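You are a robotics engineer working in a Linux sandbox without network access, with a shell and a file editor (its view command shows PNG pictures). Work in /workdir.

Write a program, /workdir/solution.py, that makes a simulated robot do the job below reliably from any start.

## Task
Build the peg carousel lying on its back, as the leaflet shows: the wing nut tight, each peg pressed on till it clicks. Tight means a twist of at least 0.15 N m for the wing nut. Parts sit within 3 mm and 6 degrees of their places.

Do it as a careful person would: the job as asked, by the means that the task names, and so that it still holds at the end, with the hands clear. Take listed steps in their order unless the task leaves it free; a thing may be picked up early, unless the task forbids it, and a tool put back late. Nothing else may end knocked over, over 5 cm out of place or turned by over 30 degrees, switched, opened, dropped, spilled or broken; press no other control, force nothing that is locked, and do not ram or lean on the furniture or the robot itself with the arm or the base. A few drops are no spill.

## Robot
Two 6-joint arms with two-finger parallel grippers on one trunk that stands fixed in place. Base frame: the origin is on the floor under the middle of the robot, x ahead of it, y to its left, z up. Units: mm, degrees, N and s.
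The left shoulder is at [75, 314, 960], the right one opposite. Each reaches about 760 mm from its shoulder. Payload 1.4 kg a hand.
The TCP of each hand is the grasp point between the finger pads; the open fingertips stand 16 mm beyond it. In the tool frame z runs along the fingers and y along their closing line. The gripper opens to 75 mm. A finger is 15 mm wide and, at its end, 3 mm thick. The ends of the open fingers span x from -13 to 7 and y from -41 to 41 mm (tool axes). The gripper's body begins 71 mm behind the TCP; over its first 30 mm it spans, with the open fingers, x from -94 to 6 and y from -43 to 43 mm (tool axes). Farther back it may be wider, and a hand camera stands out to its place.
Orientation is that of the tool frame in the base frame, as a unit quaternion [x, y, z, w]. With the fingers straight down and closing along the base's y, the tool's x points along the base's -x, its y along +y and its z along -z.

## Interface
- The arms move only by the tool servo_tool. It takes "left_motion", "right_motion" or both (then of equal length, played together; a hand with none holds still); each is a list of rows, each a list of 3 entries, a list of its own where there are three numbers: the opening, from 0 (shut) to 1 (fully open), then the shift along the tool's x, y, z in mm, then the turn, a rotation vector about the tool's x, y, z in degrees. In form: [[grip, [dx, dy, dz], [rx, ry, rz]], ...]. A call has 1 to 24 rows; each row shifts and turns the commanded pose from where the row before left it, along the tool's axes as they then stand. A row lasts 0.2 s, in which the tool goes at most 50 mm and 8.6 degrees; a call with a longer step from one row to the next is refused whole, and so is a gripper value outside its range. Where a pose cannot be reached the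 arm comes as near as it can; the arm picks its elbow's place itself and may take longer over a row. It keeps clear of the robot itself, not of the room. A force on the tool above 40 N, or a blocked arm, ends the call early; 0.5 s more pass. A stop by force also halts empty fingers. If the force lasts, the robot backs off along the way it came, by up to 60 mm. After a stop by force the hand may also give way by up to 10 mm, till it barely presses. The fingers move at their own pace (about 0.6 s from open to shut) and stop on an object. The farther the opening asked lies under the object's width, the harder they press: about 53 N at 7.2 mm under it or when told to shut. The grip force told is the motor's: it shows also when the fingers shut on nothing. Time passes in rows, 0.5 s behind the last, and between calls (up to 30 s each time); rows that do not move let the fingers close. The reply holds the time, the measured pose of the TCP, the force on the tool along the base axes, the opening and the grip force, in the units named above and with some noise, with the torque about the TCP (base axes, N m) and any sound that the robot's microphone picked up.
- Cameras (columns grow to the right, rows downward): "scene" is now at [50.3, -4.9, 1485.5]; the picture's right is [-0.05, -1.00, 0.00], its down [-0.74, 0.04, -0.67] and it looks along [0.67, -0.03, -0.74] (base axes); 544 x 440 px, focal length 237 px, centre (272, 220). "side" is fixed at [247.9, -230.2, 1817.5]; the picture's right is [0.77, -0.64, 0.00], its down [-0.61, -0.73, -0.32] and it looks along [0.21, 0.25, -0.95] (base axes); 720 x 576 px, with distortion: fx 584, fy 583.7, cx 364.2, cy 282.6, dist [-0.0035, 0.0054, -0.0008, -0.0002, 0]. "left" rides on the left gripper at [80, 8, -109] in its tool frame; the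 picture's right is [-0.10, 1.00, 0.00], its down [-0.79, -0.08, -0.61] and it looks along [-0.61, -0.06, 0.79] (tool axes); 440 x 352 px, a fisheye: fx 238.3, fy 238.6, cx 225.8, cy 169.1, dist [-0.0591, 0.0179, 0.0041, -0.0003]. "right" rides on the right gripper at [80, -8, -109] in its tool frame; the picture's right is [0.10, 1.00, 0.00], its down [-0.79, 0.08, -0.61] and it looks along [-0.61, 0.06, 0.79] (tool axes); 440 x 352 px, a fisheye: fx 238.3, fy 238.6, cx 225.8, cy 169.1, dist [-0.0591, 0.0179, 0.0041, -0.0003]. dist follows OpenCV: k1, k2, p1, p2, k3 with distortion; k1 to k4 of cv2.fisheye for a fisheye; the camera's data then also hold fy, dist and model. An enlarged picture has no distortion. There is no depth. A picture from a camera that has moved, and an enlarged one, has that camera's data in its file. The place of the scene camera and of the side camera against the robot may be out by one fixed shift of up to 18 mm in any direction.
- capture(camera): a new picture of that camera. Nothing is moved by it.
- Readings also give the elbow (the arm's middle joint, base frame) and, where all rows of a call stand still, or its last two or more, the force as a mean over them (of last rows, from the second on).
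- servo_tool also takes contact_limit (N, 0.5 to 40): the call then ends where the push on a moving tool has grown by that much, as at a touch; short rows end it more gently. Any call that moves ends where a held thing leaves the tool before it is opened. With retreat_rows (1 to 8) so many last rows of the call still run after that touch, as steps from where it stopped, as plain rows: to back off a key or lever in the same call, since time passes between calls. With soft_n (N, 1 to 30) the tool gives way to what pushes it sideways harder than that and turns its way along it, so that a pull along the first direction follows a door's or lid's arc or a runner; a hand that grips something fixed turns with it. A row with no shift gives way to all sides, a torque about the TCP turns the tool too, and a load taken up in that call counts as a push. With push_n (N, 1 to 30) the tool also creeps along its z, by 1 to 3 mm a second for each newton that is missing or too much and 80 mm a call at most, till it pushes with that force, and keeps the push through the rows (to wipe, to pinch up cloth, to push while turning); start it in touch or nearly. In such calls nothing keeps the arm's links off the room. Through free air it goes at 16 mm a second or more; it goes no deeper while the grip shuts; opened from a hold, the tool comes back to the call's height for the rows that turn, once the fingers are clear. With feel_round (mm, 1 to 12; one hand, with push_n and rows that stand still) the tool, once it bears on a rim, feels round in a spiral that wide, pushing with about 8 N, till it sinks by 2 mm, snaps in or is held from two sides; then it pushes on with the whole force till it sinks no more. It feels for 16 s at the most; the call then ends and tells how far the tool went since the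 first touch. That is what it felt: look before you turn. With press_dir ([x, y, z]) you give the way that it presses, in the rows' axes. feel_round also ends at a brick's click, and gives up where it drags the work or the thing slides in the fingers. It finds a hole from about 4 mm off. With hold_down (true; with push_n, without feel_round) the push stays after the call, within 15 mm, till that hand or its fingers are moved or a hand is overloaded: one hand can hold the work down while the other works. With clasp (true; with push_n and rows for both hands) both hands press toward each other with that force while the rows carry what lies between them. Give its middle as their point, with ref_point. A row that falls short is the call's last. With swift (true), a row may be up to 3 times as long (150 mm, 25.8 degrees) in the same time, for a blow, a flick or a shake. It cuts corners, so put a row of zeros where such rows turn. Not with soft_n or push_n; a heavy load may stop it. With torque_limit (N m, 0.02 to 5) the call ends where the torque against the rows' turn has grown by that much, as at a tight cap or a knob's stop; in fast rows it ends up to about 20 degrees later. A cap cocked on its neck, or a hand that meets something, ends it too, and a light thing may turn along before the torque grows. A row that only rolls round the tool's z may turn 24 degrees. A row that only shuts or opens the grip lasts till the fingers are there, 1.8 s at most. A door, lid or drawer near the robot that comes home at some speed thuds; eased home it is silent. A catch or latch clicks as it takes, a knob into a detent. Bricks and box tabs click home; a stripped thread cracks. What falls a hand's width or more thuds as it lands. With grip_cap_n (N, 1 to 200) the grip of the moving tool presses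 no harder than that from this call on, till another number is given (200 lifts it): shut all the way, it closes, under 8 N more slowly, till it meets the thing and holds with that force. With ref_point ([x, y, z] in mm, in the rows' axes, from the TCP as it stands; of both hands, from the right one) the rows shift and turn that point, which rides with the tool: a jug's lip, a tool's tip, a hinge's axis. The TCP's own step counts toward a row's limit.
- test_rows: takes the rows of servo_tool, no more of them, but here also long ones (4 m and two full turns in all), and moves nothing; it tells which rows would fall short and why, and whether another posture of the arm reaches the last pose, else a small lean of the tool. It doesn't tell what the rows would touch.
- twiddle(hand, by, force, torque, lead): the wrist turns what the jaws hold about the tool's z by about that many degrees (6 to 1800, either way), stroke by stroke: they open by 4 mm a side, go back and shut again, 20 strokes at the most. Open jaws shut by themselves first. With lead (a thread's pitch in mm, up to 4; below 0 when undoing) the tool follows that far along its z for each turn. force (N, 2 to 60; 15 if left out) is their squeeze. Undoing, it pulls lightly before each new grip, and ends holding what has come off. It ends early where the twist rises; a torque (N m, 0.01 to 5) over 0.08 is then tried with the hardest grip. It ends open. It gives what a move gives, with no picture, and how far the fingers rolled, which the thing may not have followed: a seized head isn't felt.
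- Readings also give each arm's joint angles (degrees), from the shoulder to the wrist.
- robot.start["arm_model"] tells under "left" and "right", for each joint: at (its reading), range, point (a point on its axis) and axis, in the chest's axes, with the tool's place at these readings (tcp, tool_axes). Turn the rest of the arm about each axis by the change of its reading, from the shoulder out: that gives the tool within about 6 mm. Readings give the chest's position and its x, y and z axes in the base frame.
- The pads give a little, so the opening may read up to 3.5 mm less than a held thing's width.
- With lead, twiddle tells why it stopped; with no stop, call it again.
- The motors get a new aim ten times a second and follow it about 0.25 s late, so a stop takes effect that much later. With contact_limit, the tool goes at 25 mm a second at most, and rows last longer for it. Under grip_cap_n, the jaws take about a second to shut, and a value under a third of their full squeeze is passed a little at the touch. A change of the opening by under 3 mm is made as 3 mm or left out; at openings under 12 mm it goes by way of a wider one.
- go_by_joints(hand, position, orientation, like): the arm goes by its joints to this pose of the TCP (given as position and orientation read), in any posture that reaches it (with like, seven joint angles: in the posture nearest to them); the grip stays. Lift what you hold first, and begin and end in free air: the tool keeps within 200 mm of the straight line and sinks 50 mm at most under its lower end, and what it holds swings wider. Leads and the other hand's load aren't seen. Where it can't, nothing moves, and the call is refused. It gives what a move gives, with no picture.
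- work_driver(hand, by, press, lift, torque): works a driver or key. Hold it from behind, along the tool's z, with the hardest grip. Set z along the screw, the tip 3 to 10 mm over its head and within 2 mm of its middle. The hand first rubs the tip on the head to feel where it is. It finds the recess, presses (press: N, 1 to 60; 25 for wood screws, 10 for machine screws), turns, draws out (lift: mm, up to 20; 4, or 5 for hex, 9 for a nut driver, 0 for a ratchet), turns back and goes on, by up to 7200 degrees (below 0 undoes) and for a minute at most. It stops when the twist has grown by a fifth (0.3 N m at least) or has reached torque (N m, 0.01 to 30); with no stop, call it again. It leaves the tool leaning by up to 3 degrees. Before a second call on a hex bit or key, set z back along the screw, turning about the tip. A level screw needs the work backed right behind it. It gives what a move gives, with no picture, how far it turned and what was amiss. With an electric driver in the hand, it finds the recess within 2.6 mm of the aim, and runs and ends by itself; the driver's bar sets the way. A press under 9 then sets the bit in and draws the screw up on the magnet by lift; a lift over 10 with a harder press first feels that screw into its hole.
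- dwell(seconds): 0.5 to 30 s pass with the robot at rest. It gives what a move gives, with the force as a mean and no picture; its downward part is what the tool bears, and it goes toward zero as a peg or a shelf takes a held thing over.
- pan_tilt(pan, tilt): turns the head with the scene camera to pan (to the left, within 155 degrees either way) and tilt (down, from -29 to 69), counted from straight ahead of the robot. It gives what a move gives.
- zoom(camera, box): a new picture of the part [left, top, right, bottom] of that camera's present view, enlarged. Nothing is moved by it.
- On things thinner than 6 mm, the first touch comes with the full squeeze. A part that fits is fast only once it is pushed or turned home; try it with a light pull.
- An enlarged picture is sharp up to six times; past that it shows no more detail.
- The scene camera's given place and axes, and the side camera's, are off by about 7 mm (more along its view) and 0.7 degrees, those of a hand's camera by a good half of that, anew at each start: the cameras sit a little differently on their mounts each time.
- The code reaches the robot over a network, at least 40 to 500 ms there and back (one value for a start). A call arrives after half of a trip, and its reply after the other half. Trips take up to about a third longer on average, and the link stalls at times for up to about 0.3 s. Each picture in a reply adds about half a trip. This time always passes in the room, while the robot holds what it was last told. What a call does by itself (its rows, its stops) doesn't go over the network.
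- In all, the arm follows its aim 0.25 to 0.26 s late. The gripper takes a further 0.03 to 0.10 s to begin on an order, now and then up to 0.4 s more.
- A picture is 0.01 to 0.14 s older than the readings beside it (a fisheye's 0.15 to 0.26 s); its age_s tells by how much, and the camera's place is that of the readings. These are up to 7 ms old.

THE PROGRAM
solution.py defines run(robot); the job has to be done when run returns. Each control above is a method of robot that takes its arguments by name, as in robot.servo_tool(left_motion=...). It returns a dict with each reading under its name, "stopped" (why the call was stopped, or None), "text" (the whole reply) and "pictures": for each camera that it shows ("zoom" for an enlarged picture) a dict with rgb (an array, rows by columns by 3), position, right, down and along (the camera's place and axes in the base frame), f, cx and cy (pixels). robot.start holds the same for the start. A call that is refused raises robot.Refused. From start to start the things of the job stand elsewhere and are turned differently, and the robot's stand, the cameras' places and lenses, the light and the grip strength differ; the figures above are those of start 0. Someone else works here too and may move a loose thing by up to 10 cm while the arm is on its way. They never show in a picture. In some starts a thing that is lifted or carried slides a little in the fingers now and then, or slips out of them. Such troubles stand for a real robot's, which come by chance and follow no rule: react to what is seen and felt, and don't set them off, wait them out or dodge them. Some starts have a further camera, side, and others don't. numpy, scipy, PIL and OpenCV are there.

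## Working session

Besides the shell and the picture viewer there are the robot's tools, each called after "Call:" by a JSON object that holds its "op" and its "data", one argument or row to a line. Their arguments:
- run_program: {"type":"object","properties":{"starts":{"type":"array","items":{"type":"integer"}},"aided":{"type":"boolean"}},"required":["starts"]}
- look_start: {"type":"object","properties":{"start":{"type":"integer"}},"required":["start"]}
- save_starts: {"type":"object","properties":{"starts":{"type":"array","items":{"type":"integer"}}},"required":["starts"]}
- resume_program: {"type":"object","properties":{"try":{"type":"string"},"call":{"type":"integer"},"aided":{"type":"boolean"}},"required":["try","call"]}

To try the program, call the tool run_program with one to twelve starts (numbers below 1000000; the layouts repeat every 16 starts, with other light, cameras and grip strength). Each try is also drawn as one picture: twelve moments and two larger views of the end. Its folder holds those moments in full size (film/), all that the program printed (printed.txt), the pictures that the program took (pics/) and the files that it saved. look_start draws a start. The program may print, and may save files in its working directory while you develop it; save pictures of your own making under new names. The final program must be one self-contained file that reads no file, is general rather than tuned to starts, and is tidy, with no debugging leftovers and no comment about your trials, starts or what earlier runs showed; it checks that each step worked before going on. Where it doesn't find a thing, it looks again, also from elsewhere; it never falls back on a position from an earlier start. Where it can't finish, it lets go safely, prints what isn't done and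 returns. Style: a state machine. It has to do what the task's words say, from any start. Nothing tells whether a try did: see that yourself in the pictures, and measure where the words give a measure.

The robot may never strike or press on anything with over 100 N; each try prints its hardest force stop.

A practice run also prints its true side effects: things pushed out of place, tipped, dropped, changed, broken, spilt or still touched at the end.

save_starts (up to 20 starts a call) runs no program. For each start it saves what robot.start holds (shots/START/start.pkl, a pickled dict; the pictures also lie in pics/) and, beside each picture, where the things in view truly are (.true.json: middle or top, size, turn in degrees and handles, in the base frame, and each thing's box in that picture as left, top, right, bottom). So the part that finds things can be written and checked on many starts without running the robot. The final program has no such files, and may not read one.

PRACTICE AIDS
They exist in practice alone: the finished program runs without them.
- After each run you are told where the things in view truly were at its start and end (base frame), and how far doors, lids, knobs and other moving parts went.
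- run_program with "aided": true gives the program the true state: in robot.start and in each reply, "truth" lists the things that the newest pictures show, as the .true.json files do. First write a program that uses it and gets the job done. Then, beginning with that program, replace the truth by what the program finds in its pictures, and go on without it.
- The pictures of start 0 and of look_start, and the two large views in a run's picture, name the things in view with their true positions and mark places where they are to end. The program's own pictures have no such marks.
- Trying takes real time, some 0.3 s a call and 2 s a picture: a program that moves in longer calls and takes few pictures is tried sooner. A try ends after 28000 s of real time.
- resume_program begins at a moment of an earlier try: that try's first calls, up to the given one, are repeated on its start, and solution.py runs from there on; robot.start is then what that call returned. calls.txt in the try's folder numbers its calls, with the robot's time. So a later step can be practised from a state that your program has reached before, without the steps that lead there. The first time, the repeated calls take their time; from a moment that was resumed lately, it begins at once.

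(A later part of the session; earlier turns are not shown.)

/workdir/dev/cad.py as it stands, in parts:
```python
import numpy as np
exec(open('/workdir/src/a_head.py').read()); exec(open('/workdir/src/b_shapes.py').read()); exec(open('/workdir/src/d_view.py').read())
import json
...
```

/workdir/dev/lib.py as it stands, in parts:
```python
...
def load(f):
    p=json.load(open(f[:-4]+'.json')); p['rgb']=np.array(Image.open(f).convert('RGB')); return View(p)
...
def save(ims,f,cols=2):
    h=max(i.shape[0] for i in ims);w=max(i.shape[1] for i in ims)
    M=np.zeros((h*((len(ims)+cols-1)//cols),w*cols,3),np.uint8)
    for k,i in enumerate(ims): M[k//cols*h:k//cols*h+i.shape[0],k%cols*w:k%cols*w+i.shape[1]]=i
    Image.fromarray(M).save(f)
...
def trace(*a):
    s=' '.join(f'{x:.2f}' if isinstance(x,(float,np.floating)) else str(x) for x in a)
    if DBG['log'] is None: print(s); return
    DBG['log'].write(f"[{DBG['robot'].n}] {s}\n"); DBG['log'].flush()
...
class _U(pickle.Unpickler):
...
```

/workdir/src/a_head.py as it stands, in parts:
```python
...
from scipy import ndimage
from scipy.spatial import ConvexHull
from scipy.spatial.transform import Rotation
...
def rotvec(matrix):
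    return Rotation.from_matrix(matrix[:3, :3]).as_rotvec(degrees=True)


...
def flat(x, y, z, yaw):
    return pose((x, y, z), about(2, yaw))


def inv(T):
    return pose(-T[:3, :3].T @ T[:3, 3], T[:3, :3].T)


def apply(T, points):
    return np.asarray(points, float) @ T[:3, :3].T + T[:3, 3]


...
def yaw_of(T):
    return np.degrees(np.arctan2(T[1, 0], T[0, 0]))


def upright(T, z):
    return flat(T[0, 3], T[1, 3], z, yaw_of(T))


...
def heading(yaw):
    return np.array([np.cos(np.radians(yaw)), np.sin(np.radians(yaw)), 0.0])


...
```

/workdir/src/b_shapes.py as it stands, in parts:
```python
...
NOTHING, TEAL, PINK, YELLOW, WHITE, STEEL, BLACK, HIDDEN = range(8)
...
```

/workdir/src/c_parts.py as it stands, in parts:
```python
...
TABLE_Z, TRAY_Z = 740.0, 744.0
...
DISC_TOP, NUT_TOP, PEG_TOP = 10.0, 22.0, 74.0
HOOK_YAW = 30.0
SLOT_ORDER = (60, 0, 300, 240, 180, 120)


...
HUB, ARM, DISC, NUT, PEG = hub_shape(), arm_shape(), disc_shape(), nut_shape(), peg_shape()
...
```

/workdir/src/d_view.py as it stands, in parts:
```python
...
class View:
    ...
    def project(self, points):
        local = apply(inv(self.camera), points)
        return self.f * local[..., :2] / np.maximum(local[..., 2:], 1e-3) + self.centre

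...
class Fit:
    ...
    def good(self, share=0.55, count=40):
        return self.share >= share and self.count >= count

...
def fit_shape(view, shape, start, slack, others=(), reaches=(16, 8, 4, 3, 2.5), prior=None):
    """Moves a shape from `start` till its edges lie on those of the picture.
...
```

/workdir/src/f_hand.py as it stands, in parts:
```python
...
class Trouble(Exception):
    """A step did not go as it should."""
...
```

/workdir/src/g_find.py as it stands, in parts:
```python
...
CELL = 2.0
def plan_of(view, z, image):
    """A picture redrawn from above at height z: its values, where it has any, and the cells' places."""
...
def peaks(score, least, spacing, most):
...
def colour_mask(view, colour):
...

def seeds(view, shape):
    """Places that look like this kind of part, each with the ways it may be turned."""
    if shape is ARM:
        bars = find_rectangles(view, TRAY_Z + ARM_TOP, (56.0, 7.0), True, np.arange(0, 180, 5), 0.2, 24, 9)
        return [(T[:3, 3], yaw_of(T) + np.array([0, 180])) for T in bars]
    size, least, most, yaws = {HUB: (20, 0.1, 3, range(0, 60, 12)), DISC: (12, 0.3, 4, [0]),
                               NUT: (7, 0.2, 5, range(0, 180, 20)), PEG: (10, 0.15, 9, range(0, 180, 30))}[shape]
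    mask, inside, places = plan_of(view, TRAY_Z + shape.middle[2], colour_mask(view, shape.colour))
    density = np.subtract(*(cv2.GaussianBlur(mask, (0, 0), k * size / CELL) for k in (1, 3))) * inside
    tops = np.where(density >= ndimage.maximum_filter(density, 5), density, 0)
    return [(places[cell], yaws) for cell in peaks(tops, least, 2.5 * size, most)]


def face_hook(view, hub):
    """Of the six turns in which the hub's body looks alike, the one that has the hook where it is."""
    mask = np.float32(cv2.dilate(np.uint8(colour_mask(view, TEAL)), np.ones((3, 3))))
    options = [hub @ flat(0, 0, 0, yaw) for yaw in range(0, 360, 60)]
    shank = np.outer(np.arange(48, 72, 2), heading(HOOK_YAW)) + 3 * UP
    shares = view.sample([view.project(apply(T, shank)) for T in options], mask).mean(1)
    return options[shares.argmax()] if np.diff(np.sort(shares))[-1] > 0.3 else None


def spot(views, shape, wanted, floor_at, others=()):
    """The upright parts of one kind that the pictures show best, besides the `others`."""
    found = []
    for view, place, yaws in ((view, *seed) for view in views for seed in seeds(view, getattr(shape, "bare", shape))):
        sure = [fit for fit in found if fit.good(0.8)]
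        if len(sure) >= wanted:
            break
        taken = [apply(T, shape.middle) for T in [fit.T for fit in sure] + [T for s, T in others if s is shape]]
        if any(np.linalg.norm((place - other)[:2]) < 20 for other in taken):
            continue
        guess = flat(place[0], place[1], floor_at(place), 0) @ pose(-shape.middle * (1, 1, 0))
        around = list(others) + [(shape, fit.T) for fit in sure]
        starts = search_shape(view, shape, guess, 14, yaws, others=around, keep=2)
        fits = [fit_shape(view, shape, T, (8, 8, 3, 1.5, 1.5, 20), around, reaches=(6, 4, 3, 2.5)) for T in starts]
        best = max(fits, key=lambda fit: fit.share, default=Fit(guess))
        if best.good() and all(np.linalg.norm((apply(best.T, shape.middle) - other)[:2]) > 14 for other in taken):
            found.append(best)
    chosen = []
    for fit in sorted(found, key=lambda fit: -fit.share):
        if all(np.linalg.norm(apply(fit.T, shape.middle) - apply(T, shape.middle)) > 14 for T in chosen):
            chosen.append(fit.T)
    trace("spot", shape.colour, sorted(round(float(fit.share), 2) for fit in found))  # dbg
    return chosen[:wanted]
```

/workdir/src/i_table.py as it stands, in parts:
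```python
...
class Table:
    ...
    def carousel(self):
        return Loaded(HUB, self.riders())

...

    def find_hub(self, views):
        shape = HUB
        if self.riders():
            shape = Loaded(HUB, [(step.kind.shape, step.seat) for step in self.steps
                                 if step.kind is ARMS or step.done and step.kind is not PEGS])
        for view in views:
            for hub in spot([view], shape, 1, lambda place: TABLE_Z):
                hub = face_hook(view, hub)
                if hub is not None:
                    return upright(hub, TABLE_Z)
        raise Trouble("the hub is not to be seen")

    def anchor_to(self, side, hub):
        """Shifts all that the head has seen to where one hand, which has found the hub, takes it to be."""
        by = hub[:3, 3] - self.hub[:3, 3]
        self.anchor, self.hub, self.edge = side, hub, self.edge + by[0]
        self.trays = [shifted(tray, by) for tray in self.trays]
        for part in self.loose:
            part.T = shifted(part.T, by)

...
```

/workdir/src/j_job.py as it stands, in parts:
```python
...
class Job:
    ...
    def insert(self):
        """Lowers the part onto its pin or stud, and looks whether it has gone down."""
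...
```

Call:
{"op": "run_program", "data": {
  "starts": [16,18,19,20,21,22,24,31],
  "aided": true
}}

```text
start 16: the program ran to its end; ended at 920 s after 602 calls; force stops 0; side effects: none; picture: runs/032_start16/film.png
truly, at the start (base frame, mm): carousel hub middle [474.0, 116.0, 761.0], turned 79.0 degrees; carousel arm middle [414.0, 337.0, 758.0], turned -95.0 degrees; carousel arm middle [457.0, 334.0, 758.0], turned -95.0 degrees; carousel arm middle [500.0, 330.0, 758.0], turned -95.0 degrees; carousel arm middle [543.0, 326.0, 758.0], turned -95.0 degrees; carousel arm middle [586.0, 323.0, 758.0], turned -95.0 degrees; carousel arm middle [629.0, 319.0, 758.0], turned -95.0 degrees; locking disc middle [623.0, -159.0, 749.0], turned -91.0 degrees; swivel peg middle [463.0, -133.0, 781.0], turned -91.0 degrees; swivel peg middle [462.0, -208.0, 781.0], turned -91.0 degrees; swivel peg middle [462.0, -283.0, 781.0], turned -91.0 degrees; swivel peg middle [533.0, -133.0, 781.0], turned -91.0 degrees; swivel peg middle [532.0, -208.0, 781.0], turned -91.0 degrees; swivel peg middle [532.0, -283.0, 781.0], turned -91.0 degrees; wing nut middle [622.0, -264.0, 755.0], turned -91.0 degrees; peg tray middle [547.0, -209.0, 746.0], turned -91.0 degrees
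truly, at the end (base frame, mm): carousel hub middle [420.0, 83.0, 761.0], turned -2.0 degrees; carousel arm middle [452.0, -13.0, 754.0], turned -59.0 degrees; carousel arm middle [387.0, 108.0, 754.0], turned 115.0 degrees; carousel arm middle [487.0, 45.0, 754.0], turned 0.0 degrees; carousel arm middle [457.0, 104.0, 754.0], turned 55.0 degrees; carousel arm middle [383.0, -13.0, 754.0], turned -119.0 degrees; carousel arm middle [349.0, 47.0, 754.0], turned 180.0 degrees; locking disc middle [418.0, 47.0, 763.0], turned -28.0 degrees; swivel peg middle [463.0, -133.0, 781.0], turned -91.0 degrees; swivel peg middle [463.0, -208.0, 781.0], turned -91.0 degrees; swivel peg middle [462.0, -283.0, 781.0], turned -91.0 degrees; swivel peg middle [533.0, -133.0, 781.0], turned -91.0 degrees; swivel peg middle [533.0, -208.0, 781.0], turned -91.0 degrees; swivel peg middle [532.0, -283.0, 781.0], turned -91.0 degrees; wing nut middle [418.0, 47.0, 779.0], turned -162.0 degrees; arm tray middle [522.0, 328.0, 746.0], turned -95.0 degrees
survey: the hub is not to be seen
survey: the hub is not to be seen
survey: the hub is not to be seen
survey: the hub is not to be seen
Not done: peg, peg, peg, peg, peg, peg
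real 660 s, cpu 34 s

start 18: the program ran to its end; ended at 1268 s after 887 calls; force stops 0; side effects: none; picture: runs/032_start18/film.png
truly, at the start (base frame, mm): carousel hub middle [490.0, -85.0, 761.0], turned -25.0 degrees; carousel arm middle [366.0, 189.0, 758.0], turned -82.0 degrees; carousel arm middle [409.0, 195.0, 758.0], turned -82.0 degrees; carousel arm middle [451.0, 201.0, 758.0], turned -82.0 degrees; carousel arm middle [494.0, 207.0, 758.0], turned -82.0 degrees; carousel arm middle [536.0, 213.0, 758.0], turned -82.0 degrees; carousel arm middle [579.0, 219.0, 758.0], turned -82.0 degrees; locking disc middle [553.0, -370.0, 749.0], turned -91.0 degrees; swivel peg middle [394.0, -340.0, 781.0], turned -91.0 degrees; swivel peg middle [392.0, -415.0, 781.0], turned -91.0 degrees; swivel peg middle [390.0, -490.0, 781.0], turned -91.0 degrees; swivel peg middle [464.0, -342.0, 781.0], turned -91.0 degrees; swivel peg middle [462.0, -417.0, 781.0], turned -91.0 degrees; swivel peg middle [460.0, -492.0, 781.0], turned -91.0 degrees; wing nut middle [550.0, -474.0, 755.0], turned -91.0 degrees; peg tray middle [477.0, -418.0, 746.0], turned -91.0 degrees
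truly, at the end (base frame, mm): carousel hub middle [389.0, -83.0, 761.0], turned -81.0 degrees; carousel arm middle [406.0, -45.0, 754.0], turned 40.0 degrees; carousel arm middle [418.0, -113.0, 754.0], turned -19.0 degrees; carousel arm middle [365.0, -157.0, 754.0], turned -78.0 degrees; carousel arm middle [300.0, -134.0, 754.0], turned -138.0 degrees; carousel arm middle [287.0, -66.0, 754.0], turned 162.0 degrees; carousel arm middle [340.0, -21.0, 754.0], turned 102.0 degrees; locking disc middle [352.0, -89.0, 763.0], turned 54.0 degrees; swivel peg middle [463.0, -128.0, 795.0], turned 160.0 degrees; swivel peg middle [359.0, -386.0, 756.0], turned -139.0 degrees; swivel peg middle [389.0, -491.0, 781.0], turned -91.0 degrees; swivel peg middle [375.0, -203.0, 795.0], turned 103.0 degrees; swivel peg middle [460.0, -417.0, 781.0], turned -91.0 degrees; swivel peg middle [459.0, -492.0, 781.0], turned -91.0 degrees; wing nut middle [352.0, -89.0, 779.0], turned 121.0 degrees; peg tray middle [475.0, -417.0, 746.0], turned -91.0 degrees
lift_off: the peg will not go down
lift_off: the peg will not go down
fetch: a part is not where it was seen before
fetch: a part is not where it was seen before
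Not done: peg, peg, peg, peg
real 1160 s, cpu 58 s

start 19: the program ran to its end; ended at 1279 s after 899 calls; force stops 0; side effects: none; picture: runs/032_start19/film.png
truly, at the start (base frame, mm): carousel hub middle [525.0, 49.0, 761.0], turned 180.0 degrees; carousel arm middle [417.0, 357.0, 758.0], turned -88.0 degrees; carousel arm middle [460.0, 358.0, 758.0], turned -88.0 degrees; carousel arm middle [503.0, 360.0, 758.0], turned -88.0 degrees; carousel arm middle [546.0, 362.0, 758.0], turned -88.0 degrees; carousel arm middle [589.0, 363.0, 758.0], turned -88.0 degrees; carousel arm middle [632.0, 365.0, 758.0], turned -88.0 degrees; locking disc middle [587.0, -211.0, 749.0], turned -89.0 degrees; swivel peg middle [427.0, -189.0, 781.0], turned -89.0 degrees; swivel peg middle [428.0, -264.0, 781.0], turned -89.0 degrees; swivel peg middle [430.0, -339.0, 781.0], turned -89.0 degrees; swivel peg middle [497.0, -188.0, 781.0], turned -89.0 degrees; swivel peg middle [498.0, -263.0, 781.0], turned -89.0 degrees; swivel peg middle [500.0, -338.0, 781.0], turned -89.0 degrees; wing nut middle [589.0, -316.0, 755.0], turned -89.0 degrees; peg tray middle [513.0, -262.0, 746.0], turned -89.0 degrees
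truly, at the end (base frame, mm): carousel hub middle [456.0, 47.0, 761.0], turned -27.0 degrees; carousel arm middle [437.0, 84.0, 754.0], turned 91.0 degrees; carousel arm middle [444.0, -54.0, 754.0], turned -84.0 degrees; carousel arm middle [502.0, -16.0, 754.0], turned -24.0 degrees; carousel arm middle [497.0, 53.0, 754.0], turned 35.0 degrees; carousel arm middle [382.0, -25.0, 754.0], turned -144.0 degrees; carousel arm middle [378.0, 46.0, 754.0], turned 153.0 degrees; locking disc middle [438.0, 14.0, 763.0], turned -81.0 degrees; swivel peg middle [344.0, -52.0, 795.0], turned -145.0 degrees; swivel peg middle [535.0, 80.0, 795.0], turned -145.0 degrees; swivel peg middle [437.0, 131.0, 795.0], turned 91.0 degrees; swivel peg middle [449.0, -101.0, 795.0], turned 96.0 degrees; swivel peg middle [544.0, -35.0, 795.0], turned 156.0 degrees; swivel peg middle [336.0, 68.0, 795.0], turned -28.0 degrees; wing nut middle [439.0, 14.0, 779.0], turned 174.0 degrees; arm tray middle [525.0, 361.0, 746.0], turned -88.0 degrees
press: stopped in row 3 (right hand): the arm was blocked; the commanded pose is now the measured one
inspect: the hub is not to be seen
survey: the hub is not to be seen
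survey: the hub is not to be seen
survey: the hub is not to be seen
The carousel is built.
real 1250 s, cpu 55 s

start 20: the program ran to its end; ended at 268 s after 182 calls; force stops 0; side effects: none; picture: runs/032_start20/film.png
truly, at the start (base frame, mm): carousel hub middle [621.0, -77.0, 761.0], turned -98.0 degrees; carousel arm middle [417.0, 230.0, 758.0], turned -90.0 degrees; carousel arm middle [460.0, 230.0, 758.0], turned -90.0 degrees; carousel arm middle [503.0, 230.0, 758.0], turned -90.0 degrees; carousel arm middle [546.0, 230.0, 758.0], turned -90.0 degrees; carousel arm middle [589.0, 230.0, 758.0], turned -90.0 degrees; carousel arm middle [632.0, 230.0, 758.0], turned -90.0 degrees; locking disc middle [600.0, -320.0, 749.0], turned -90.0 degrees; swivel peg middle [440.0, -295.0, 781.0], turned -90.0 degrees; swivel peg middle [440.0, -370.0, 781.0], turned -90.0 degrees; swivel peg middle [440.0, -445.0, 781.0], turned -90.0 degrees; swivel peg middle [510.0, -295.0, 781.0], turned -90.0 degrees; swivel peg middle [510.0, -370.0, 781.0], turned -90.0 degrees; swivel peg middle [510.0, -445.0, 781.0], turned -90.0 degrees; wing nut middle [600.0, -425.0, 755.0], turned -90.0 degrees; peg tray middle [525.0, -370.0, 746.0], turned -90.0 degrees
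truly, at the end (base frame, mm): carousel hub middle [478.0, -30.0, 761.0], turned -69.0 degrees; carousel arm middle [418.0, 230.0, 758.0], turned -90.0 degrees; carousel arm middle [459.0, 227.0, 758.0], turned -91.0 degrees; carousel arm middle [504.0, 230.0, 758.0], turned -90.0 degrees; carousel arm middle [547.0, 230.0, 758.0], turned -90.0 degrees; carousel arm middle [590.0, 230.0, 758.0], turned -90.0 degrees; carousel arm middle [633.0, 230.0, 758.0], turned -90.0 degrees; locking disc middle [600.0, -320.0, 749.0], turned -90.0 degrees; swivel peg middle [440.0, -295.0, 781.0], turned -90.0 degrees; swivel peg middle [440.0, -370.0, 781.0], turned -90.0 degrees; swivel peg middle [440.0, -445.0, 781.0], turned -90.0 degrees; swivel peg middle [510.0, -295.0, 781.0], turned -90.0 degrees; swivel peg middle [510.0, -370.0, 781.0], turned -90.0 degrees; swivel peg middle [510.0, -445.0, 781.0], turned -90.0 degrees; wing nut middle [600.0, -425.0, 755.0], turned -90.0 degrees; peg tray middle [525.0, -370.0, 746.0], turned -90.0 degrees
align: the arm will not line up
carry: the arm's seat is not to be seen
fetch: no arm is to be had
fetch: no arm is to be had
Not done: arm, arm, arm, arm, arm, arm, disc, wing nut, peg, peg, peg, peg, peg, peg, tightening the wing nut
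real 175 s, cpu 24 s

start 21: the program ran to its end; ended at 935 s after 616 calls; force stops 0; side effects: none; picture: runs/032_start21/film.png
truly, at the start (base frame, mm): carousel hub middle [524.0, -21.0, 761.0], turned -149.0 degrees; carousel arm middle [417.0, 246.0, 758.0], turned -87.0 degrees; carousel arm middle [460.0, 248.0, 758.0], turned -87.0 degrees; carousel arm middle [503.0, 250.0, 758.0], turned -87.0 degrees; carousel arm middle [546.0, 252.0, 758.0], turned -87.0 degrees; carousel arm middle [589.0, 255.0, 758.0], turned -87.0 degrees; carousel arm middle [632.0, 257.0, 758.0], turned -87.0 degrees; locking disc middle [620.0, -278.0, 749.0], turned -97.0 degrees; swivel peg middle [465.0, -232.0, 781.0], turned -97.0 degrees; swivel peg middle [455.0, -307.0, 781.0], turned -97.0 degrees; swivel peg middle [446.0, -381.0, 781.0], turned -97.0 degrees; swivel peg middle [534.0, -241.0, 781.0], turned -97.0 degrees; swivel peg middle [525.0, -316.0, 781.0], turned -97.0 degrees; swivel peg middle [515.0, -390.0, 781.0], turned -97.0 degrees; wing nut middle [607.0, -382.0, 755.0], turned -97.0 degrees; arm tray middle [525.0, 252.0, 746.0], turned -87.0 degrees
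truly, at the end (base frame, mm): carousel hub middle [430.0, -14.0, 761.0], turned -7.0 degrees; carousel arm middle [399.0, 13.0, 754.0], turned 113.0 degrees; carousel arm middle [466.0, 6.0, 754.0], turned 56.0 degrees; carousel arm middle [495.0, -57.0, 754.0], turned -4.0 degrees; carousel arm middle [454.0, -113.0, 754.0], turned -65.0 degrees; carousel arm middle [385.0, -107.0, 754.0], turned -124.0 degrees; carousel arm middle [357.0, -44.0, 754.0], turned 176.0 degrees; locking disc middle [426.0, -50.0, 763.0], turned -56.0 degrees; swivel peg middle [465.0, -233.0, 781.0], turned -97.0 degrees; swivel peg middle [455.0, -307.0, 781.0], turned -97.0 degrees; swivel peg middle [446.0, -381.0, 781.0], turned -97.0 degrees; swivel peg middle [534.0, -242.0, 781.0], turned -97.0 degrees; swivel peg middle [525.0, -316.0, 781.0], turned -97.0 degrees; swivel peg middle [515.0, -390.0, 781.0], turned -97.0 degrees; wing nut middle [425.0, -50.0, 779.0], turned -165.0 degrees; peg tray middle [540.0, -318.0, 746.0], turned -97.0 degrees
survey: the hub is not to be seen
survey: the hub is not to be seen
survey: the hub is not to be seen
survey: the hub is not to be seen
Not done: peg, peg, peg, peg, peg, peg
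real 719 s, cpu 36 s

start 22: the program ran to its end; ended at 372 s after 275 calls; force stops 0; side effects: none; picture: runs/032_start22/film.png
truly, at the start (base frame, mm): carousel hub middle [584.0, -132.0, 761.0], turned -67.0 degrees; carousel arm middle [415.0, 192.0, 758.0], turned -89.0 degrees; carousel arm middle [458.0, 193.0, 758.0], turned -89.0 degrees; carousel arm middle [501.0, 193.0, 758.0], turned -89.0 degrees; carousel arm middle [544.0, 194.0, 758.0], turned -89.0 degrees; carousel arm middle [587.0, 194.0, 758.0], turned -89.0 degrees; carousel arm middle [630.0, 195.0, 758.0], turned -89.0 degrees; locking disc middle [576.0, -353.0, 749.0], turned -85.0 degrees; swivel peg middle [414.0, -342.0, 781.0], turned -85.0 degrees; swivel peg middle [421.0, -417.0, 781.0], turned -85.0 degrees; swivel peg middle [427.0, -491.0, 781.0], turned -85.0 degrees; swivel peg middle [484.0, -336.0, 781.0], turned -85.0 degrees; swivel peg middle [491.0, -410.0, 781.0], turned -85.0 degrees; swivel peg middle [497.0, -485.0, 781.0], turned -85.0 degrees; wing nut middle [585.0, -457.0, 755.0], turned -85.0 degrees; peg tray middle [506.0, -409.0, 746.0], turned -85.0 degrees
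truly, at the end (base frame, mm): carousel hub middle [469.0, -52.0, 761.0], turned -62.0 degrees; carousel arm middle [474.0, -12.0, 754.0], turned 57.0 degrees; carousel arm middle [506.0, -72.0, 754.0], turned -3.0 degrees; carousel arm middle [470.0, -130.0, 754.0], turned -60.0 degrees; carousel arm middle [400.0, -128.0, 754.0], turned -121.0 degrees; carousel arm middle [587.0, 194.0, 758.0], turned -89.0 degrees; carousel arm middle [630.0, 195.0, 758.0], turned -89.0 degrees; locking disc middle [576.0, -353.0, 749.0], turned -85.0 degrees; swivel peg middle [414.0, -342.0, 781.0], turned -85.0 degrees; swivel peg middle [421.0, -417.0, 781.0], turned -85.0 degrees; swivel peg middle [427.0, -491.0, 781.0], turned -85.0 degrees; swivel peg middle [484.0, -336.0, 781.0], turned -85.0 degrees; swivel peg middle [491.0, -410.0, 781.0], turned -85.0 degrees; swivel peg middle [497.0, -485.0, 781.0], turned -85.0 degrees; wing nut middle [585.0, -457.0, 755.0], turned -85.0 degrees; peg tray middle [506.0, -409.0, 746.0], turned -85.0 degrees
survey: the hub is not to be seen
survey: the hub is not to be seen
survey: the hub is not to be seen
survey: the hub is not to be seen
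Not done: arm, arm, disc, wing nut, peg, peg, peg, peg, peg, peg, tightening the wing nut
real 247 s, cpu 29 s

start 24: the program ran to its end; ended at 1354 s after 949 calls; force stops 0; side effects: none; picture: runs/032_start24/film.png
truly, at the start (base frame, mm): carousel hub middle [422.0, 72.0, 761.0], turned 85.0 degrees; carousel arm middle [318.0, 397.0, 758.0], turned -98.0 degrees; carousel arm middle [361.0, 391.0, 758.0], turned -98.0 degrees; carousel arm middle [403.0, 384.0, 758.0], turned -98.0 degrees; carousel arm middle [446.0, 378.0, 758.0], turned -98.0 degrees; carousel arm middle [488.0, 372.0, 758.0], turned -98.0 degrees; carousel arm middle [531.0, 366.0, 758.0], turned -98.0 degrees; locking disc middle [493.0, -170.0, 749.0], turned -93.0 degrees; swivel peg middle [335.0, -138.0, 781.0], turned -93.0 degrees; swivel peg middle [331.0, -213.0, 781.0], turned -93.0 degrees; swivel peg middle [328.0, -288.0, 781.0], turned -93.0 degrees; swivel peg middle [404.0, -141.0, 781.0], turned -93.0 degrees; swivel peg middle [401.0, -216.0, 781.0], turned -93.0 degrees; swivel peg middle [398.0, -291.0, 781.0], turned -93.0 degrees; wing nut middle [488.0, -275.0, 755.0], turned -93.0 degrees; peg tray middle [416.0, -217.0, 746.0], turned -93.0 degrees
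truly, at the end (base frame, mm): carousel hub middle [377.0, 96.0, 761.0], turned -21.0 degrees; carousel arm middle [299.0, 85.0, 754.0], turned 161.0 degrees; carousel arm middle [312.0, 16.0, 754.0], turned -138.0 degrees; carousel arm middle [377.0, -6.0, 754.0], turned -78.0 degrees; carousel arm middle [429.0, 39.0, 754.0], turned -18.0 degrees; carousel arm middle [417.0, 106.0, 754.0], turned 41.0 degrees; carousel arm middle [354.0, 130.0, 754.0], turned 97.0 degrees; locking disc middle [364.0, 61.0, 763.0], turned -74.0 degrees; swivel peg middle [387.0, -52.0, 795.0], turned -78.0 degrees; swivel peg middle [474.0, 24.0, 795.0], turned 163.0 degrees; swivel peg middle [297.0, -263.0, 756.0], turned -136.0 degrees; swivel peg middle [277.0, -15.0, 795.0], turned -137.0 degrees; swivel peg middle [348.0, 177.0, 795.0], turned -82.0 degrees; swivel peg middle [452.0, 136.0, 795.0], turned -139.0 degrees; wing nut middle [364.0, 61.0, 779.0], turned 175.0 degrees; arm tray middle [425.0, 382.0, 746.0], turned -98.0 degrees
press: stopped in row 3 (right hand): the arm was blocked; the commanded pose is now the measured one
press: stopped in row 3 (right hand): the arm was blocked; the commanded pose is now the measured one
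fetch: the fingers have missed the peg
survey: the hub is not to be seen
locate: a part is not where it was seen before
locate: a part is not where it was seen before
Not done: peg
real 1318 s, cpu 57 s

start 31: the program ran to its end; ended at 422 s after 279 calls; force stops 0; side effects: none; picture: runs/032_start31/film.png
truly, at the start (base frame, mm): carousel hub middle [474.0, -80.0, 761.0], turned -160.0 degrees; carousel arm middle [354.0, 178.0, 758.0], turned -92.0 degrees; carousel arm middle [397.0, 177.0, 758.0], turned -92.0 degrees; carousel arm middle [440.0, 175.0, 758.0], turned -92.0 degrees; carousel arm middle [483.0, 174.0, 758.0], turned -92.0 degrees; carousel arm middle [526.0, 173.0, 758.0], turned -92.0 degrees; carousel arm middle [569.0, 172.0, 758.0], turned -92.0 degrees; locking disc middle [550.0, -320.0, 749.0], turned -90.0 degrees; swivel peg middle [390.0, -295.0, 781.0], turned -90.0 degrees; swivel peg middle [390.0, -370.0, 781.0], turned -90.0 degrees; swivel peg middle [390.0, -445.0, 781.0], turned -90.0 degrees; swivel peg middle [460.0, -295.0, 781.0], turned -90.0 degrees; swivel peg middle [460.0, -370.0, 781.0], turned -90.0 degrees; swivel peg middle [460.0, -445.0, 781.0], turned -90.0 degrees; wing nut middle [550.0, -425.0, 755.0], turned -90.0 degrees; arm tray middle [462.0, 175.0, 746.0], turned -92.0 degrees
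truly, at the end (base frame, mm): carousel hub middle [420.0, -91.0, 761.0], turned -98.0 degrees; carousel arm middle [440.0, -128.0, 754.0], turned -36.0 degrees; carousel arm middle [449.0, -61.0, 754.0], turned 20.0 degrees; carousel arm middle [375.0, -155.0, 754.0], turned -96.0 degrees; carousel arm middle [320.0, -112.0, 754.0], turned -158.0 degrees; carousel arm middle [526.0, 173.0, 758.0], turned -92.0 degrees; carousel arm middle [569.0, 172.0, 758.0], turned -92.0 degrees; locking disc middle [550.0, -320.0, 749.0], turned -90.0 degrees; swivel peg middle [390.0, -295.0, 781.0], turned -90.0 degrees; swivel peg middle [390.0, -370.0, 781.0], turned -90.0 degrees; swivel peg middle [390.0, -445.0, 781.0], turned -90.0 degrees; swivel peg middle [460.0, -295.0, 781.0], turned -90.0 degrees; swivel peg middle [460.0, -370.0, 781.0], turned -90.0 degrees; swivel peg middle [460.0, -445.0, 781.0], turned -90.0 degrees; wing nut middle [550.0, -425.0, 755.0], turned -90.0 degrees; peg tray middle [475.0, -370.0, 746.0], turned -90.0 degrees
survey: the hub is not to be seen
survey: the hub is not to be seen
survey: the hub is not to be seen
survey: the hub is not to be seen
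Not done: arm, arm, disc, wing nut, peg, peg, peg, peg, peg, peg, tightening the wing nut
real 263 s, cpu 31 s
```

```bash
cd /workdir; for s in 16 19 21 22 24 31; do echo == $s; grep -h 'spot 1\|TROUBLE\|seated' runs/032_start$s/log.txt | cut -c1-150 | tail -9; done; ls runs/032_start22/pics | tail -12
```

```text
== 16
[584] TROUBLE the hub is not to be seen
[592] spot 1 []
[592] spot 1 []
[592] spot 1 []
[592] TROUBLE the hub is not to be seen
[600] spot 1 []
[600] spot 1 []
[600] spot 1 []
[600] TROUBLE the hub is not to be seen
== 19
[881] TROUBLE the hub is not to be seen
[889] spot 1 []
[889] spot 1 [0.9]
[889] spot 1 []
[889] TROUBLE the hub is not to be seen
[897] spot 1 []
[897] spot 1 [0.88]
[897] spot 1 []
[897] TROUBLE the hub is not to be seen
== 21
[598] TROUBLE the hub is not to be seen
[606] spot 1 []
[606] spot 1 []
[606] spot 1 [0.89]
[606] TROUBLE the hub is not to be seen
[614] spot 1 []
[614] spot 1 []
[614] spot 1 [0.88]
[614] TROUBLE the hub is not to be seen
== 22
[257] TROUBLE the hub is not to be seen
[265] spot 1 []
[265] spot 1 []
[265] spot 1 []
[265] TROUBLE the hub is not to be seen
[273] spot 1 []
[273] spot 1 []
[273] spot 1 []
[273] TROUBLE the hub is not to be seen
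== 24
[921] TROUBLE the hub is not to be seen
[929] spot 1 [0.89]
[929] seated [(1, 0.81), (1, 0.85), (1, 0.79), (1, 0.87), (1, 0.81), (1, 0.84), (1, 0.87), (1, 0.78), (1, 0.79), (1, 0.87), (1, 0.85), (1, 0.79), (1, 
[929] spot 1 []
[933] TROUBLE a part is not where it was seen before
[942] spot 1 [0.9]
[942] seated [(1, 0.86), (1, 0.85), (1, 0.79), (1, 0.87), (1, 0.8), (1, 0.85), (1, 0.84), (1, 0.77), (1, 0.79), (1, 0.87), (1, 0.84), (1, 0.81), (1, 0
[942] spot 1 []
[946] TROUBLE a part is not where it was seen before
== 31
[261] TROUBLE the hub is not to be seen
[269] spot 1 []
[269] spot 1 []
[269] spot 1 []
[269] TROUBLE the hub is not to be seen
[277] spot 1 []
[277] spot 1 []
[277] spot 1 []
[277] TROUBLE the hub is not to be seen
297_zoom.json
297_zoom.png
301_scene.json
301_scene.png
302_zoom.json
302_zoom.png
303_zoom.json
303_zoom.png
304_zoom.json
304_zoom.png
305_zoom.json
305_zoom.png
```

```bash
cd /workdir && cat > /tmp/m.py <<'E'
import sys; sys.path.insert(0,'/workdir/dev')
from lib import *
import glob
ims=[]
for s in (16,19,21,22,24,31):
    f=sorted(glob.glob(f'runs/032_start{s}/pics/*_zoom.png'),key=lambda f:int(os.path.basename(f).split('_')[0]))
    sc=sorted(glob.glob(f'runs/032_start{s}/pics/*_scene.png'),key=lambda f:int(os.path.basename(f).split('_')[0]))[-1]
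    n=int(os.path.basename(sc).split('_')[0])
    v=load(f'runs/032_start{s}/pics/{n+2:03d}_zoom.png'); print(s,n,v.size,v.f)
    im=v.rgb.astype(np.uint8); m=colour_mask(v,TEAL)
    ims.append(cv2.resize(im,None,fx=0.75,fy=0.75,interpolation=cv2.INTER_AREA))
save(ims,'v/a.png',3)
E
python /tmp/m.py
```

```text
16 650 [544 440] 701.9
19 949 [544 440] 702.0
21 663 [544 440] 702.4
22 301 [544 440] 702.6
24 997 [544 440] 701.9
31 308 [544 440] 702.6
```

View /workdir/v/a.png

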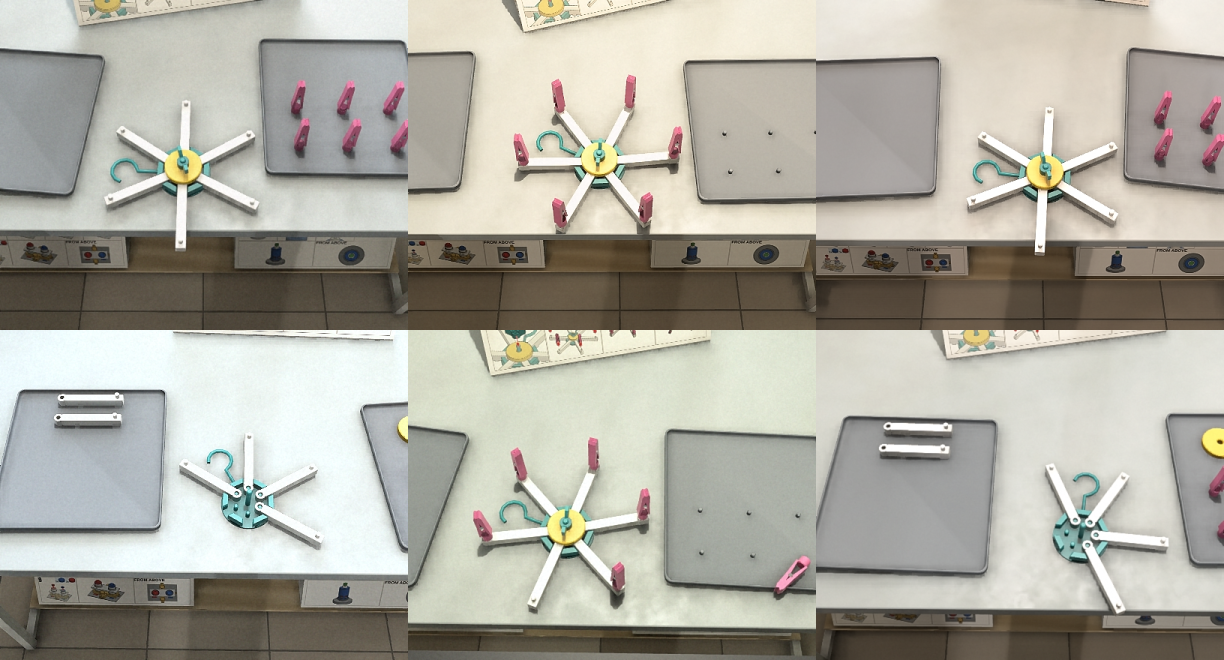

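```bash
cd /workdir && cat > /tmp/m.py <<'E'
import sys; sys.path.insert(0,'/workdir/dev')
from lib import *
import glob
ims=[]
for s,n,c in ((16,650,(418,47)),(19,949,(438,14)),(21,663,(426,-50)),(22,301,(436,-70)),(24,997,(364,61)),(31,308,(383,-86))):
    v=load(f'runs/032_start{s}/pics/{n+2:03d}_zoom.png')
    print(s,c,[p[:2] for p,_ in seeds(v,HUB)])
    m=colour_mask(v,TEAL); y=colour_mask(v,YELLOW)
    px=v.project(np.array([*c,750.]))
    im=v.rgb.astype(np.uint8).copy(); im2=im.copy(); im2[m]=(0,0,255); im2[y]=(255,0,0)
    x0,y0=(px-(110,100)).astype(int); x0=max(x0,0); y0=max(y0,0)
    ims.append(cv2.resize(im2[y0:y0+200,x0:x0+220],None,fx=1.5,fy=1.5,interpolation=cv2.INTER_NEAREST))
save(ims,'v/a.png',3)
E
python /tmp/m.py
```

```text
16 (418, 47) [array([398.,  24.]), array([430., 122.])]
19 (438, 14) [array([410.,  16.]), array([482.,  98.])]
21 (426, -50) [array([392., -28.]), array([428.,  50.])]
22 (436, -70) [array([408., -60.]), array([504., -28.])]
24 (364, 61) [array([384.,  76.]), array([410., 146.])]
31 (383, -86) [array([362., -76.])]
```

View /workdir/v/a.png

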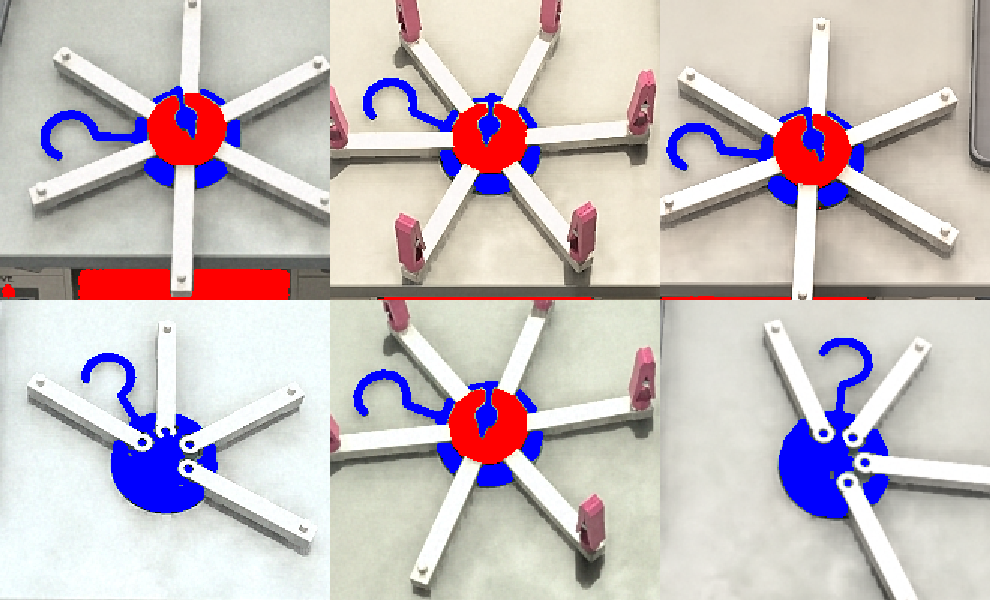

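```bash
cd /workdir && python - <<'E'
p='src/g_find.py'; s=open(p).read()
i=s.index('def face_hook'); j=s.index('def spot(')
s=s[:i]+'''def spot_hub(view, shape):
    """The hub, found by its round plate, which the disc may cover, and its hook. None if it is not there."""
    teal, _, places = plan_of(view, TABLE_Z + 4, colour_mask(view, TEAL))
    plate = np.maximum(teal, plan_of(view, TABLE_Z + 4, colour_mask(view, YELLOW))[0])
    offsets = np.dstack(np.mgrid[-62:63, -62:63]) * CELL
    radius = np.linalg.norm(offsets, axis=2)

    def contrast(image, inner, outer):
        kernel = np.float32(inner / inner.sum() - outer / outer.sum())
        return cv2.filter2D(image, -1, kernel, borderType=cv2.BORDER_CONSTANT)

    scores = []
    for yaw in range(0, 360, 5):
        wire = KDTree(apply(flat(0, 0, 0, yaw + HOOK_YAW), HOOK_WIRE)[:, :2]).query(offsets)[0]
        scores.append(contrast(teal, wire < 3, (6 < wire) & (wire < 11) & (radius > 48)))
    score = np.max(scores, axis=0) + contrast(plate, radius < 41, (47 < radius) & (radius < 60))
    for cell in peaks(score, 0.75, 30, 2):
        guess = flat(*places[cell][:2], TABLE_Z, 5 * np.argmax([s[cell] for s in scores]))
        fit = fit_shape(view, shape, guess, (8, 8, 3, 1.5, 1.5, 4), reaches=(8, 6, 4, 3, 2.5))
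        trace("hub", score[cell], fit.share, fit.count, (inv(guess) @ fit.T)[:3, 3], rotvec(inv(guess) @ fit.T))  # dbg
        if fit.good(0.5):
            return upright(fit.T, TABLE_Z)
    return None


'''+s[j:]
s=s.replace('''{HUB: (20, 0.1, 3, range(0, 60, 12)), DISC: (12, 0.3, 4, [0]),
                               NUT: (7, 0.2, 5, range(0, 180, 20)), PEG:''','''{DISC: (12, 0.3, 4, [0]), NUT: (7, 0.2, 5, range(0, 180, 20)),
                               PEG:''')
s=s.replace('seeds(view, getattr(shape, "bare", shape))','seeds(view, shape)')
open(p,'w').write(s)
p='src/a_head.py'; s=open(p).read()
s=s.replace('import ConvexHull','import ConvexHull, KDTree'); open(p,'w').write(s)
p='src/c_parts.py'; s=open(p).read()
s=s.replace('''HOOK_YAW = 30.0
''','''HOOK_YAW = 30.0
HOOK_WIRE = np.array([(x, 0, 3) for x in range(46, 73, 2)] + [(92, 0, 3) + 20 * heading(a) for a in range(-180, 50, 6)])
''')
open(p,'w').write(s)
p='src/i_table.py'; s=open(p).read()
i=s.index('    def find_hub'); j=s.index('    def anchor_to')
s=s[:i]+'''    def find_hub(self, views):
        for view in views:
            hub = spot_hub(view, self.carousel())
            if hub is not None:
                return hub
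        raise Trouble("the hub is not to be seen")

'''+s[j:]
open(p,'w').write(s)
p='src/b_shapes.py'; s=open(p).read()
open(p,'w').write(s)
E
cat > dev/t_hub.py <<'E'
import sys; sys.path.insert(0,'/workdir/dev')
from lib import *
import glob, lib
for s,n,c in ((16,650,(418,47,58)),(19,949,(438,14,33)),(21,663,(426,-50,53)),(22,301,(436,-70,-2)),(24,997,(364,61,39)),(31,308,(383,-86,-38))):
    v=load(f'runs/032_start{s}/pics/{n+2:03d}_zoom.png')
    job,_=lib._U(open(sorted(glob.glob(f'runs/032_start{s}/ck_*'))[-1],'rb')).load()
    t=time.time(); h=spot_hub(v,job.table.carousel())
    print(s,c,h[:2,3],yaw_of(h),time.time()-t)
for f in sorted(glob.glob('runs/032_start*/pics/*_scene.png')):
    n=int(os.path.basename(f).split('_')[0])
    if 0<n<15:
        v=load(os.path.dirname(f)+f'/{n+2:03d}_zoom.png'); h=spot_hub(v,HUB); print(f,h[:2,3],yaw_of(h)-60)
E
python dev/t_hub.py
```

```text
hub 1.72 0.82 317 [-3.1  4.9  8.6] [-2.  -1.4 -2.1]
16 (418, 47, 58) [428.2  31.8] 57.903223556971696 0.7317585945129395
hub 1.64 0.92 334 [-2.5  3.4  4. ] [-0.6 -0.5 -2.5]
19 (438, 14, 33) [444.   19.3] 32.526516389096514 0.660836935043335
hub 1.66 0.88 308 [-0.6  4.4  4. ] [-0.8 -0.7 -1.8]
21 (426, -50, 53) [420.1 -38. ] 53.21367790685307 0.6563403606414795
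hub 1.57 0.91 519 [-2.4  4.3  3.6] [-0.1 -0.9 -2.9]
22 (436, -70, -2) [427.6 -67.7] -2.8534478620748325 0.666644811630249
hub 1.63 0.89 329 [-0.6  2.6  2.4] [-0.3 -0.4 -1.9]
24 (364, 61, 39) [379.8  67.6] 38.062226380085164 0.6906204223632812
hub 1.52 0.87 494 [-2.3 -2.4  7.5] [ 0.8 -1.1  1.6]
31 (383, -86, -38) [370.7 -90.4] -38.360062557005904 0.6614425182342529
hub 1.87 0.85 687 [-1.   3.1  4.2] [-1.8  1.3 -1.7]
runs/032_start16/pics/008_scene.png [524.8  95. ] 78.28253179271977
hub 1.86 0.88 686 [1.7 1.6 1.3] [-1.3 -0.3 -0.6]
runs/032_start18/pics/007_scene.png [ 474.5 -139.8] -25.603171911781054
hub 1.88 0.89 708 [1.9 0.6 1.4] [ 1.1  1.1 -0.1]
runs/032_start19/pics/007_scene.png [533.5  92.1] -180.05524255736492
hub 1.81 0.90 904 [ 0.7  3.7 -0.8] [ 0.3 -0.1 -3. ]
runs/032_start20/pics/007_scene.png [584.7 -77.4] -97.97373748548857
hub 1.89 0.88 766 [ 2.3 -0.6  0.7] [0.2 0.1 0.7]
runs/032_start21/pics/007_scene.png [501.4  23.7] -149.28932792613136
hub 1.88 0.88 766 [-0.4  2.7  1.6] [ 0.  -0.7 -2.7]
runs/032_start22/pics/007_scene.png [ 543.8 -147.2] -67.7246938556848
hub 1.88 0.88 700 [ 0.3  0.6 -0.9] [-0.8  0.6 -0.9]
runs/032_start24/pics/008_scene.png [477.4  73.7] 84.08288956441976
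hub 1.88 0.87 687 [-1.2 -0.7  4.1] [ 1.5  0.5 -0.5]
runs/032_start31/pics/009_scene.png [451.6 -50.7] -160.53293054352133
```

```bash
cd /workdir && grep -n 'TROUBLE\|heard\|plan peg\|grasp peg' runs/032_start18/log.txt | cut -c1-150; echo; grep 'TROUBLE\|heard\|plan peg\|grasp peg' runs/032_start24/log.txt | cut -c1-150
```

```text
542:[608] plan peg [0.8 0.  0.  inf inf 0. ] [ 347.  -107.3] -20.42 site [ 414. -141.] 885.83 edge 274.00
550:[618] grasp peg [ 385.1 -347.8] 0.00 [0. 0. 0.]
615:[663]    !! ['heard: snap'] {'heard': 'snap'}
620:[667] plan peg [0.8 0.  inf inf 0. ] [349.4 -92.3] -19.48 site [ 408. -129.] 754.35 edge 269.30
624:[671] grasp peg [ 457.2 -348.1] 0.00 [0. 0. 0.]
664:[703]    !! ['heard: snap'] {'heard': 'snap'}
669:[707] plan peg [0.8 inf inf 0. ] [342.9 -94.5] -20.04 site [ 408. -129.] 874.49 edge 269.30
673:[710] grasp peg [ 379.6 -417.5] 0.00 [  0.   0. 180.]
774:[775] TROUBLE the peg will not go down
784:[784] plan peg [0.8 inf inf 0. ] [ 349.3 -108.3] -20.84 site [ 414. -141.] 837.29 edge 274.00
875:[840] TROUBLE the peg will not go down
888:[855] plan peg [0.8 inf inf 0. ] [ 349.6 -108.9] -20.92 site [ 414. -141.] 829.80 edge 274.00
895:[866] TROUBLE a part is not where it was seen before
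906:[874] plan peg [0.8 inf inf 0. ] [ 349.7 -108.9] -20.92 site [ 414. -141.] 828.21 edge 274.00
913:[885] TROUBLE a part is not where it was seen before

[532] plan peg [1.9 2.5 1.2 0.  0.  inf] [350.1  46.7] 39.30 site [378.  69.] 258.62 edge 242.00
[542] grasp peg [ 314.7 -139.8] 0.00 [0. 0. 0.]
[579]    !! ['heard: snap'] {'heard': 'snap'}
[583] plan peg [1.6 1.9 0.1 0.  inf] [314.9  42.3] 38.63 site [348.  63.] 340.48 edge 208.64
[586] grasp peg [ 383.5 -140.6] 0.00 [0. 0. 0.]
[620]    !! ['heard: snap'] {'heard': 'snap'}
[624] plan peg [1.6 1.9 0.  inf] [316.5  42.1] 37.23 site [348.  63.] 306.30 edge 208.64
[627] grasp peg [ 309.2 -214.8] 0.00 [0. 0. 0.]
[655]    !! ['heard: snap'] {'heard': 'snap'}
[659] plan peg [1.6 1.9 inf] [317.2  44.4] 38.93 site [348.  63.] 270.58 edge 208.64
[663] grasp peg [ 380.6 -216. ] 1.60 [  0. -16.   0.]
[691]    !! ['heard: snap'] {'heard': 'snap'}
[695] plan peg [1.9 inf] [313.3  48.6] 38.25 site [348.  63.] 322.55 edge 208.64
[699] grasp peg [ 313.1 -283.9] 1.90 [  0. -19.   0.]
[744] TROUBLE stopped in row 3 (right hand): the arm was blocked; the commanded pose is now the measured one
[753] plan peg [2.5 inf] [350.2  46.8] 38.28 site [381.  66.] 255.96 edge 242.00
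[787] TROUBLE stopped in row 3 (right hand): the arm was blocked; the commanded pose is now the measured one
[816] plan peg [2.5 inf] [351.4  48.1] 39.16 site [381.  66.] 218.27 edge 242.00
[827] grasp peg [ 381.4 -294.1] 2.02 [  0. -19.   0.]
[877]    !! ['heard: snap'] {'heard': 'snap'}
[881] plan peg [inf] [318.8  45.8] 39.29 site [348.  63.] 255.15 edge 209.79
[896] plan peg [0.] [346.6  62.4] 39.10 site [348.  63.] 4.50 edge 209.79
[900] grasp peg [ 249.1 -272.1] 3.48 [  0.   0. 180.]
[910] TROUBLE the fingers have missed the peg
[921] TROUBLE the hub is not to be seen
[929] plan peg [0.] [379.8  67.7] 38.61 site [379.8  67.7] 0.00 edge 242.00
[933] TROUBLE a part is not where it was seen before
[942] plan peg [0.] [379.9  67.7] 38.64 site [379.9  67.7] 0.00 edge 242.00
[946] TROUBLE a part is not where it was seen before
```

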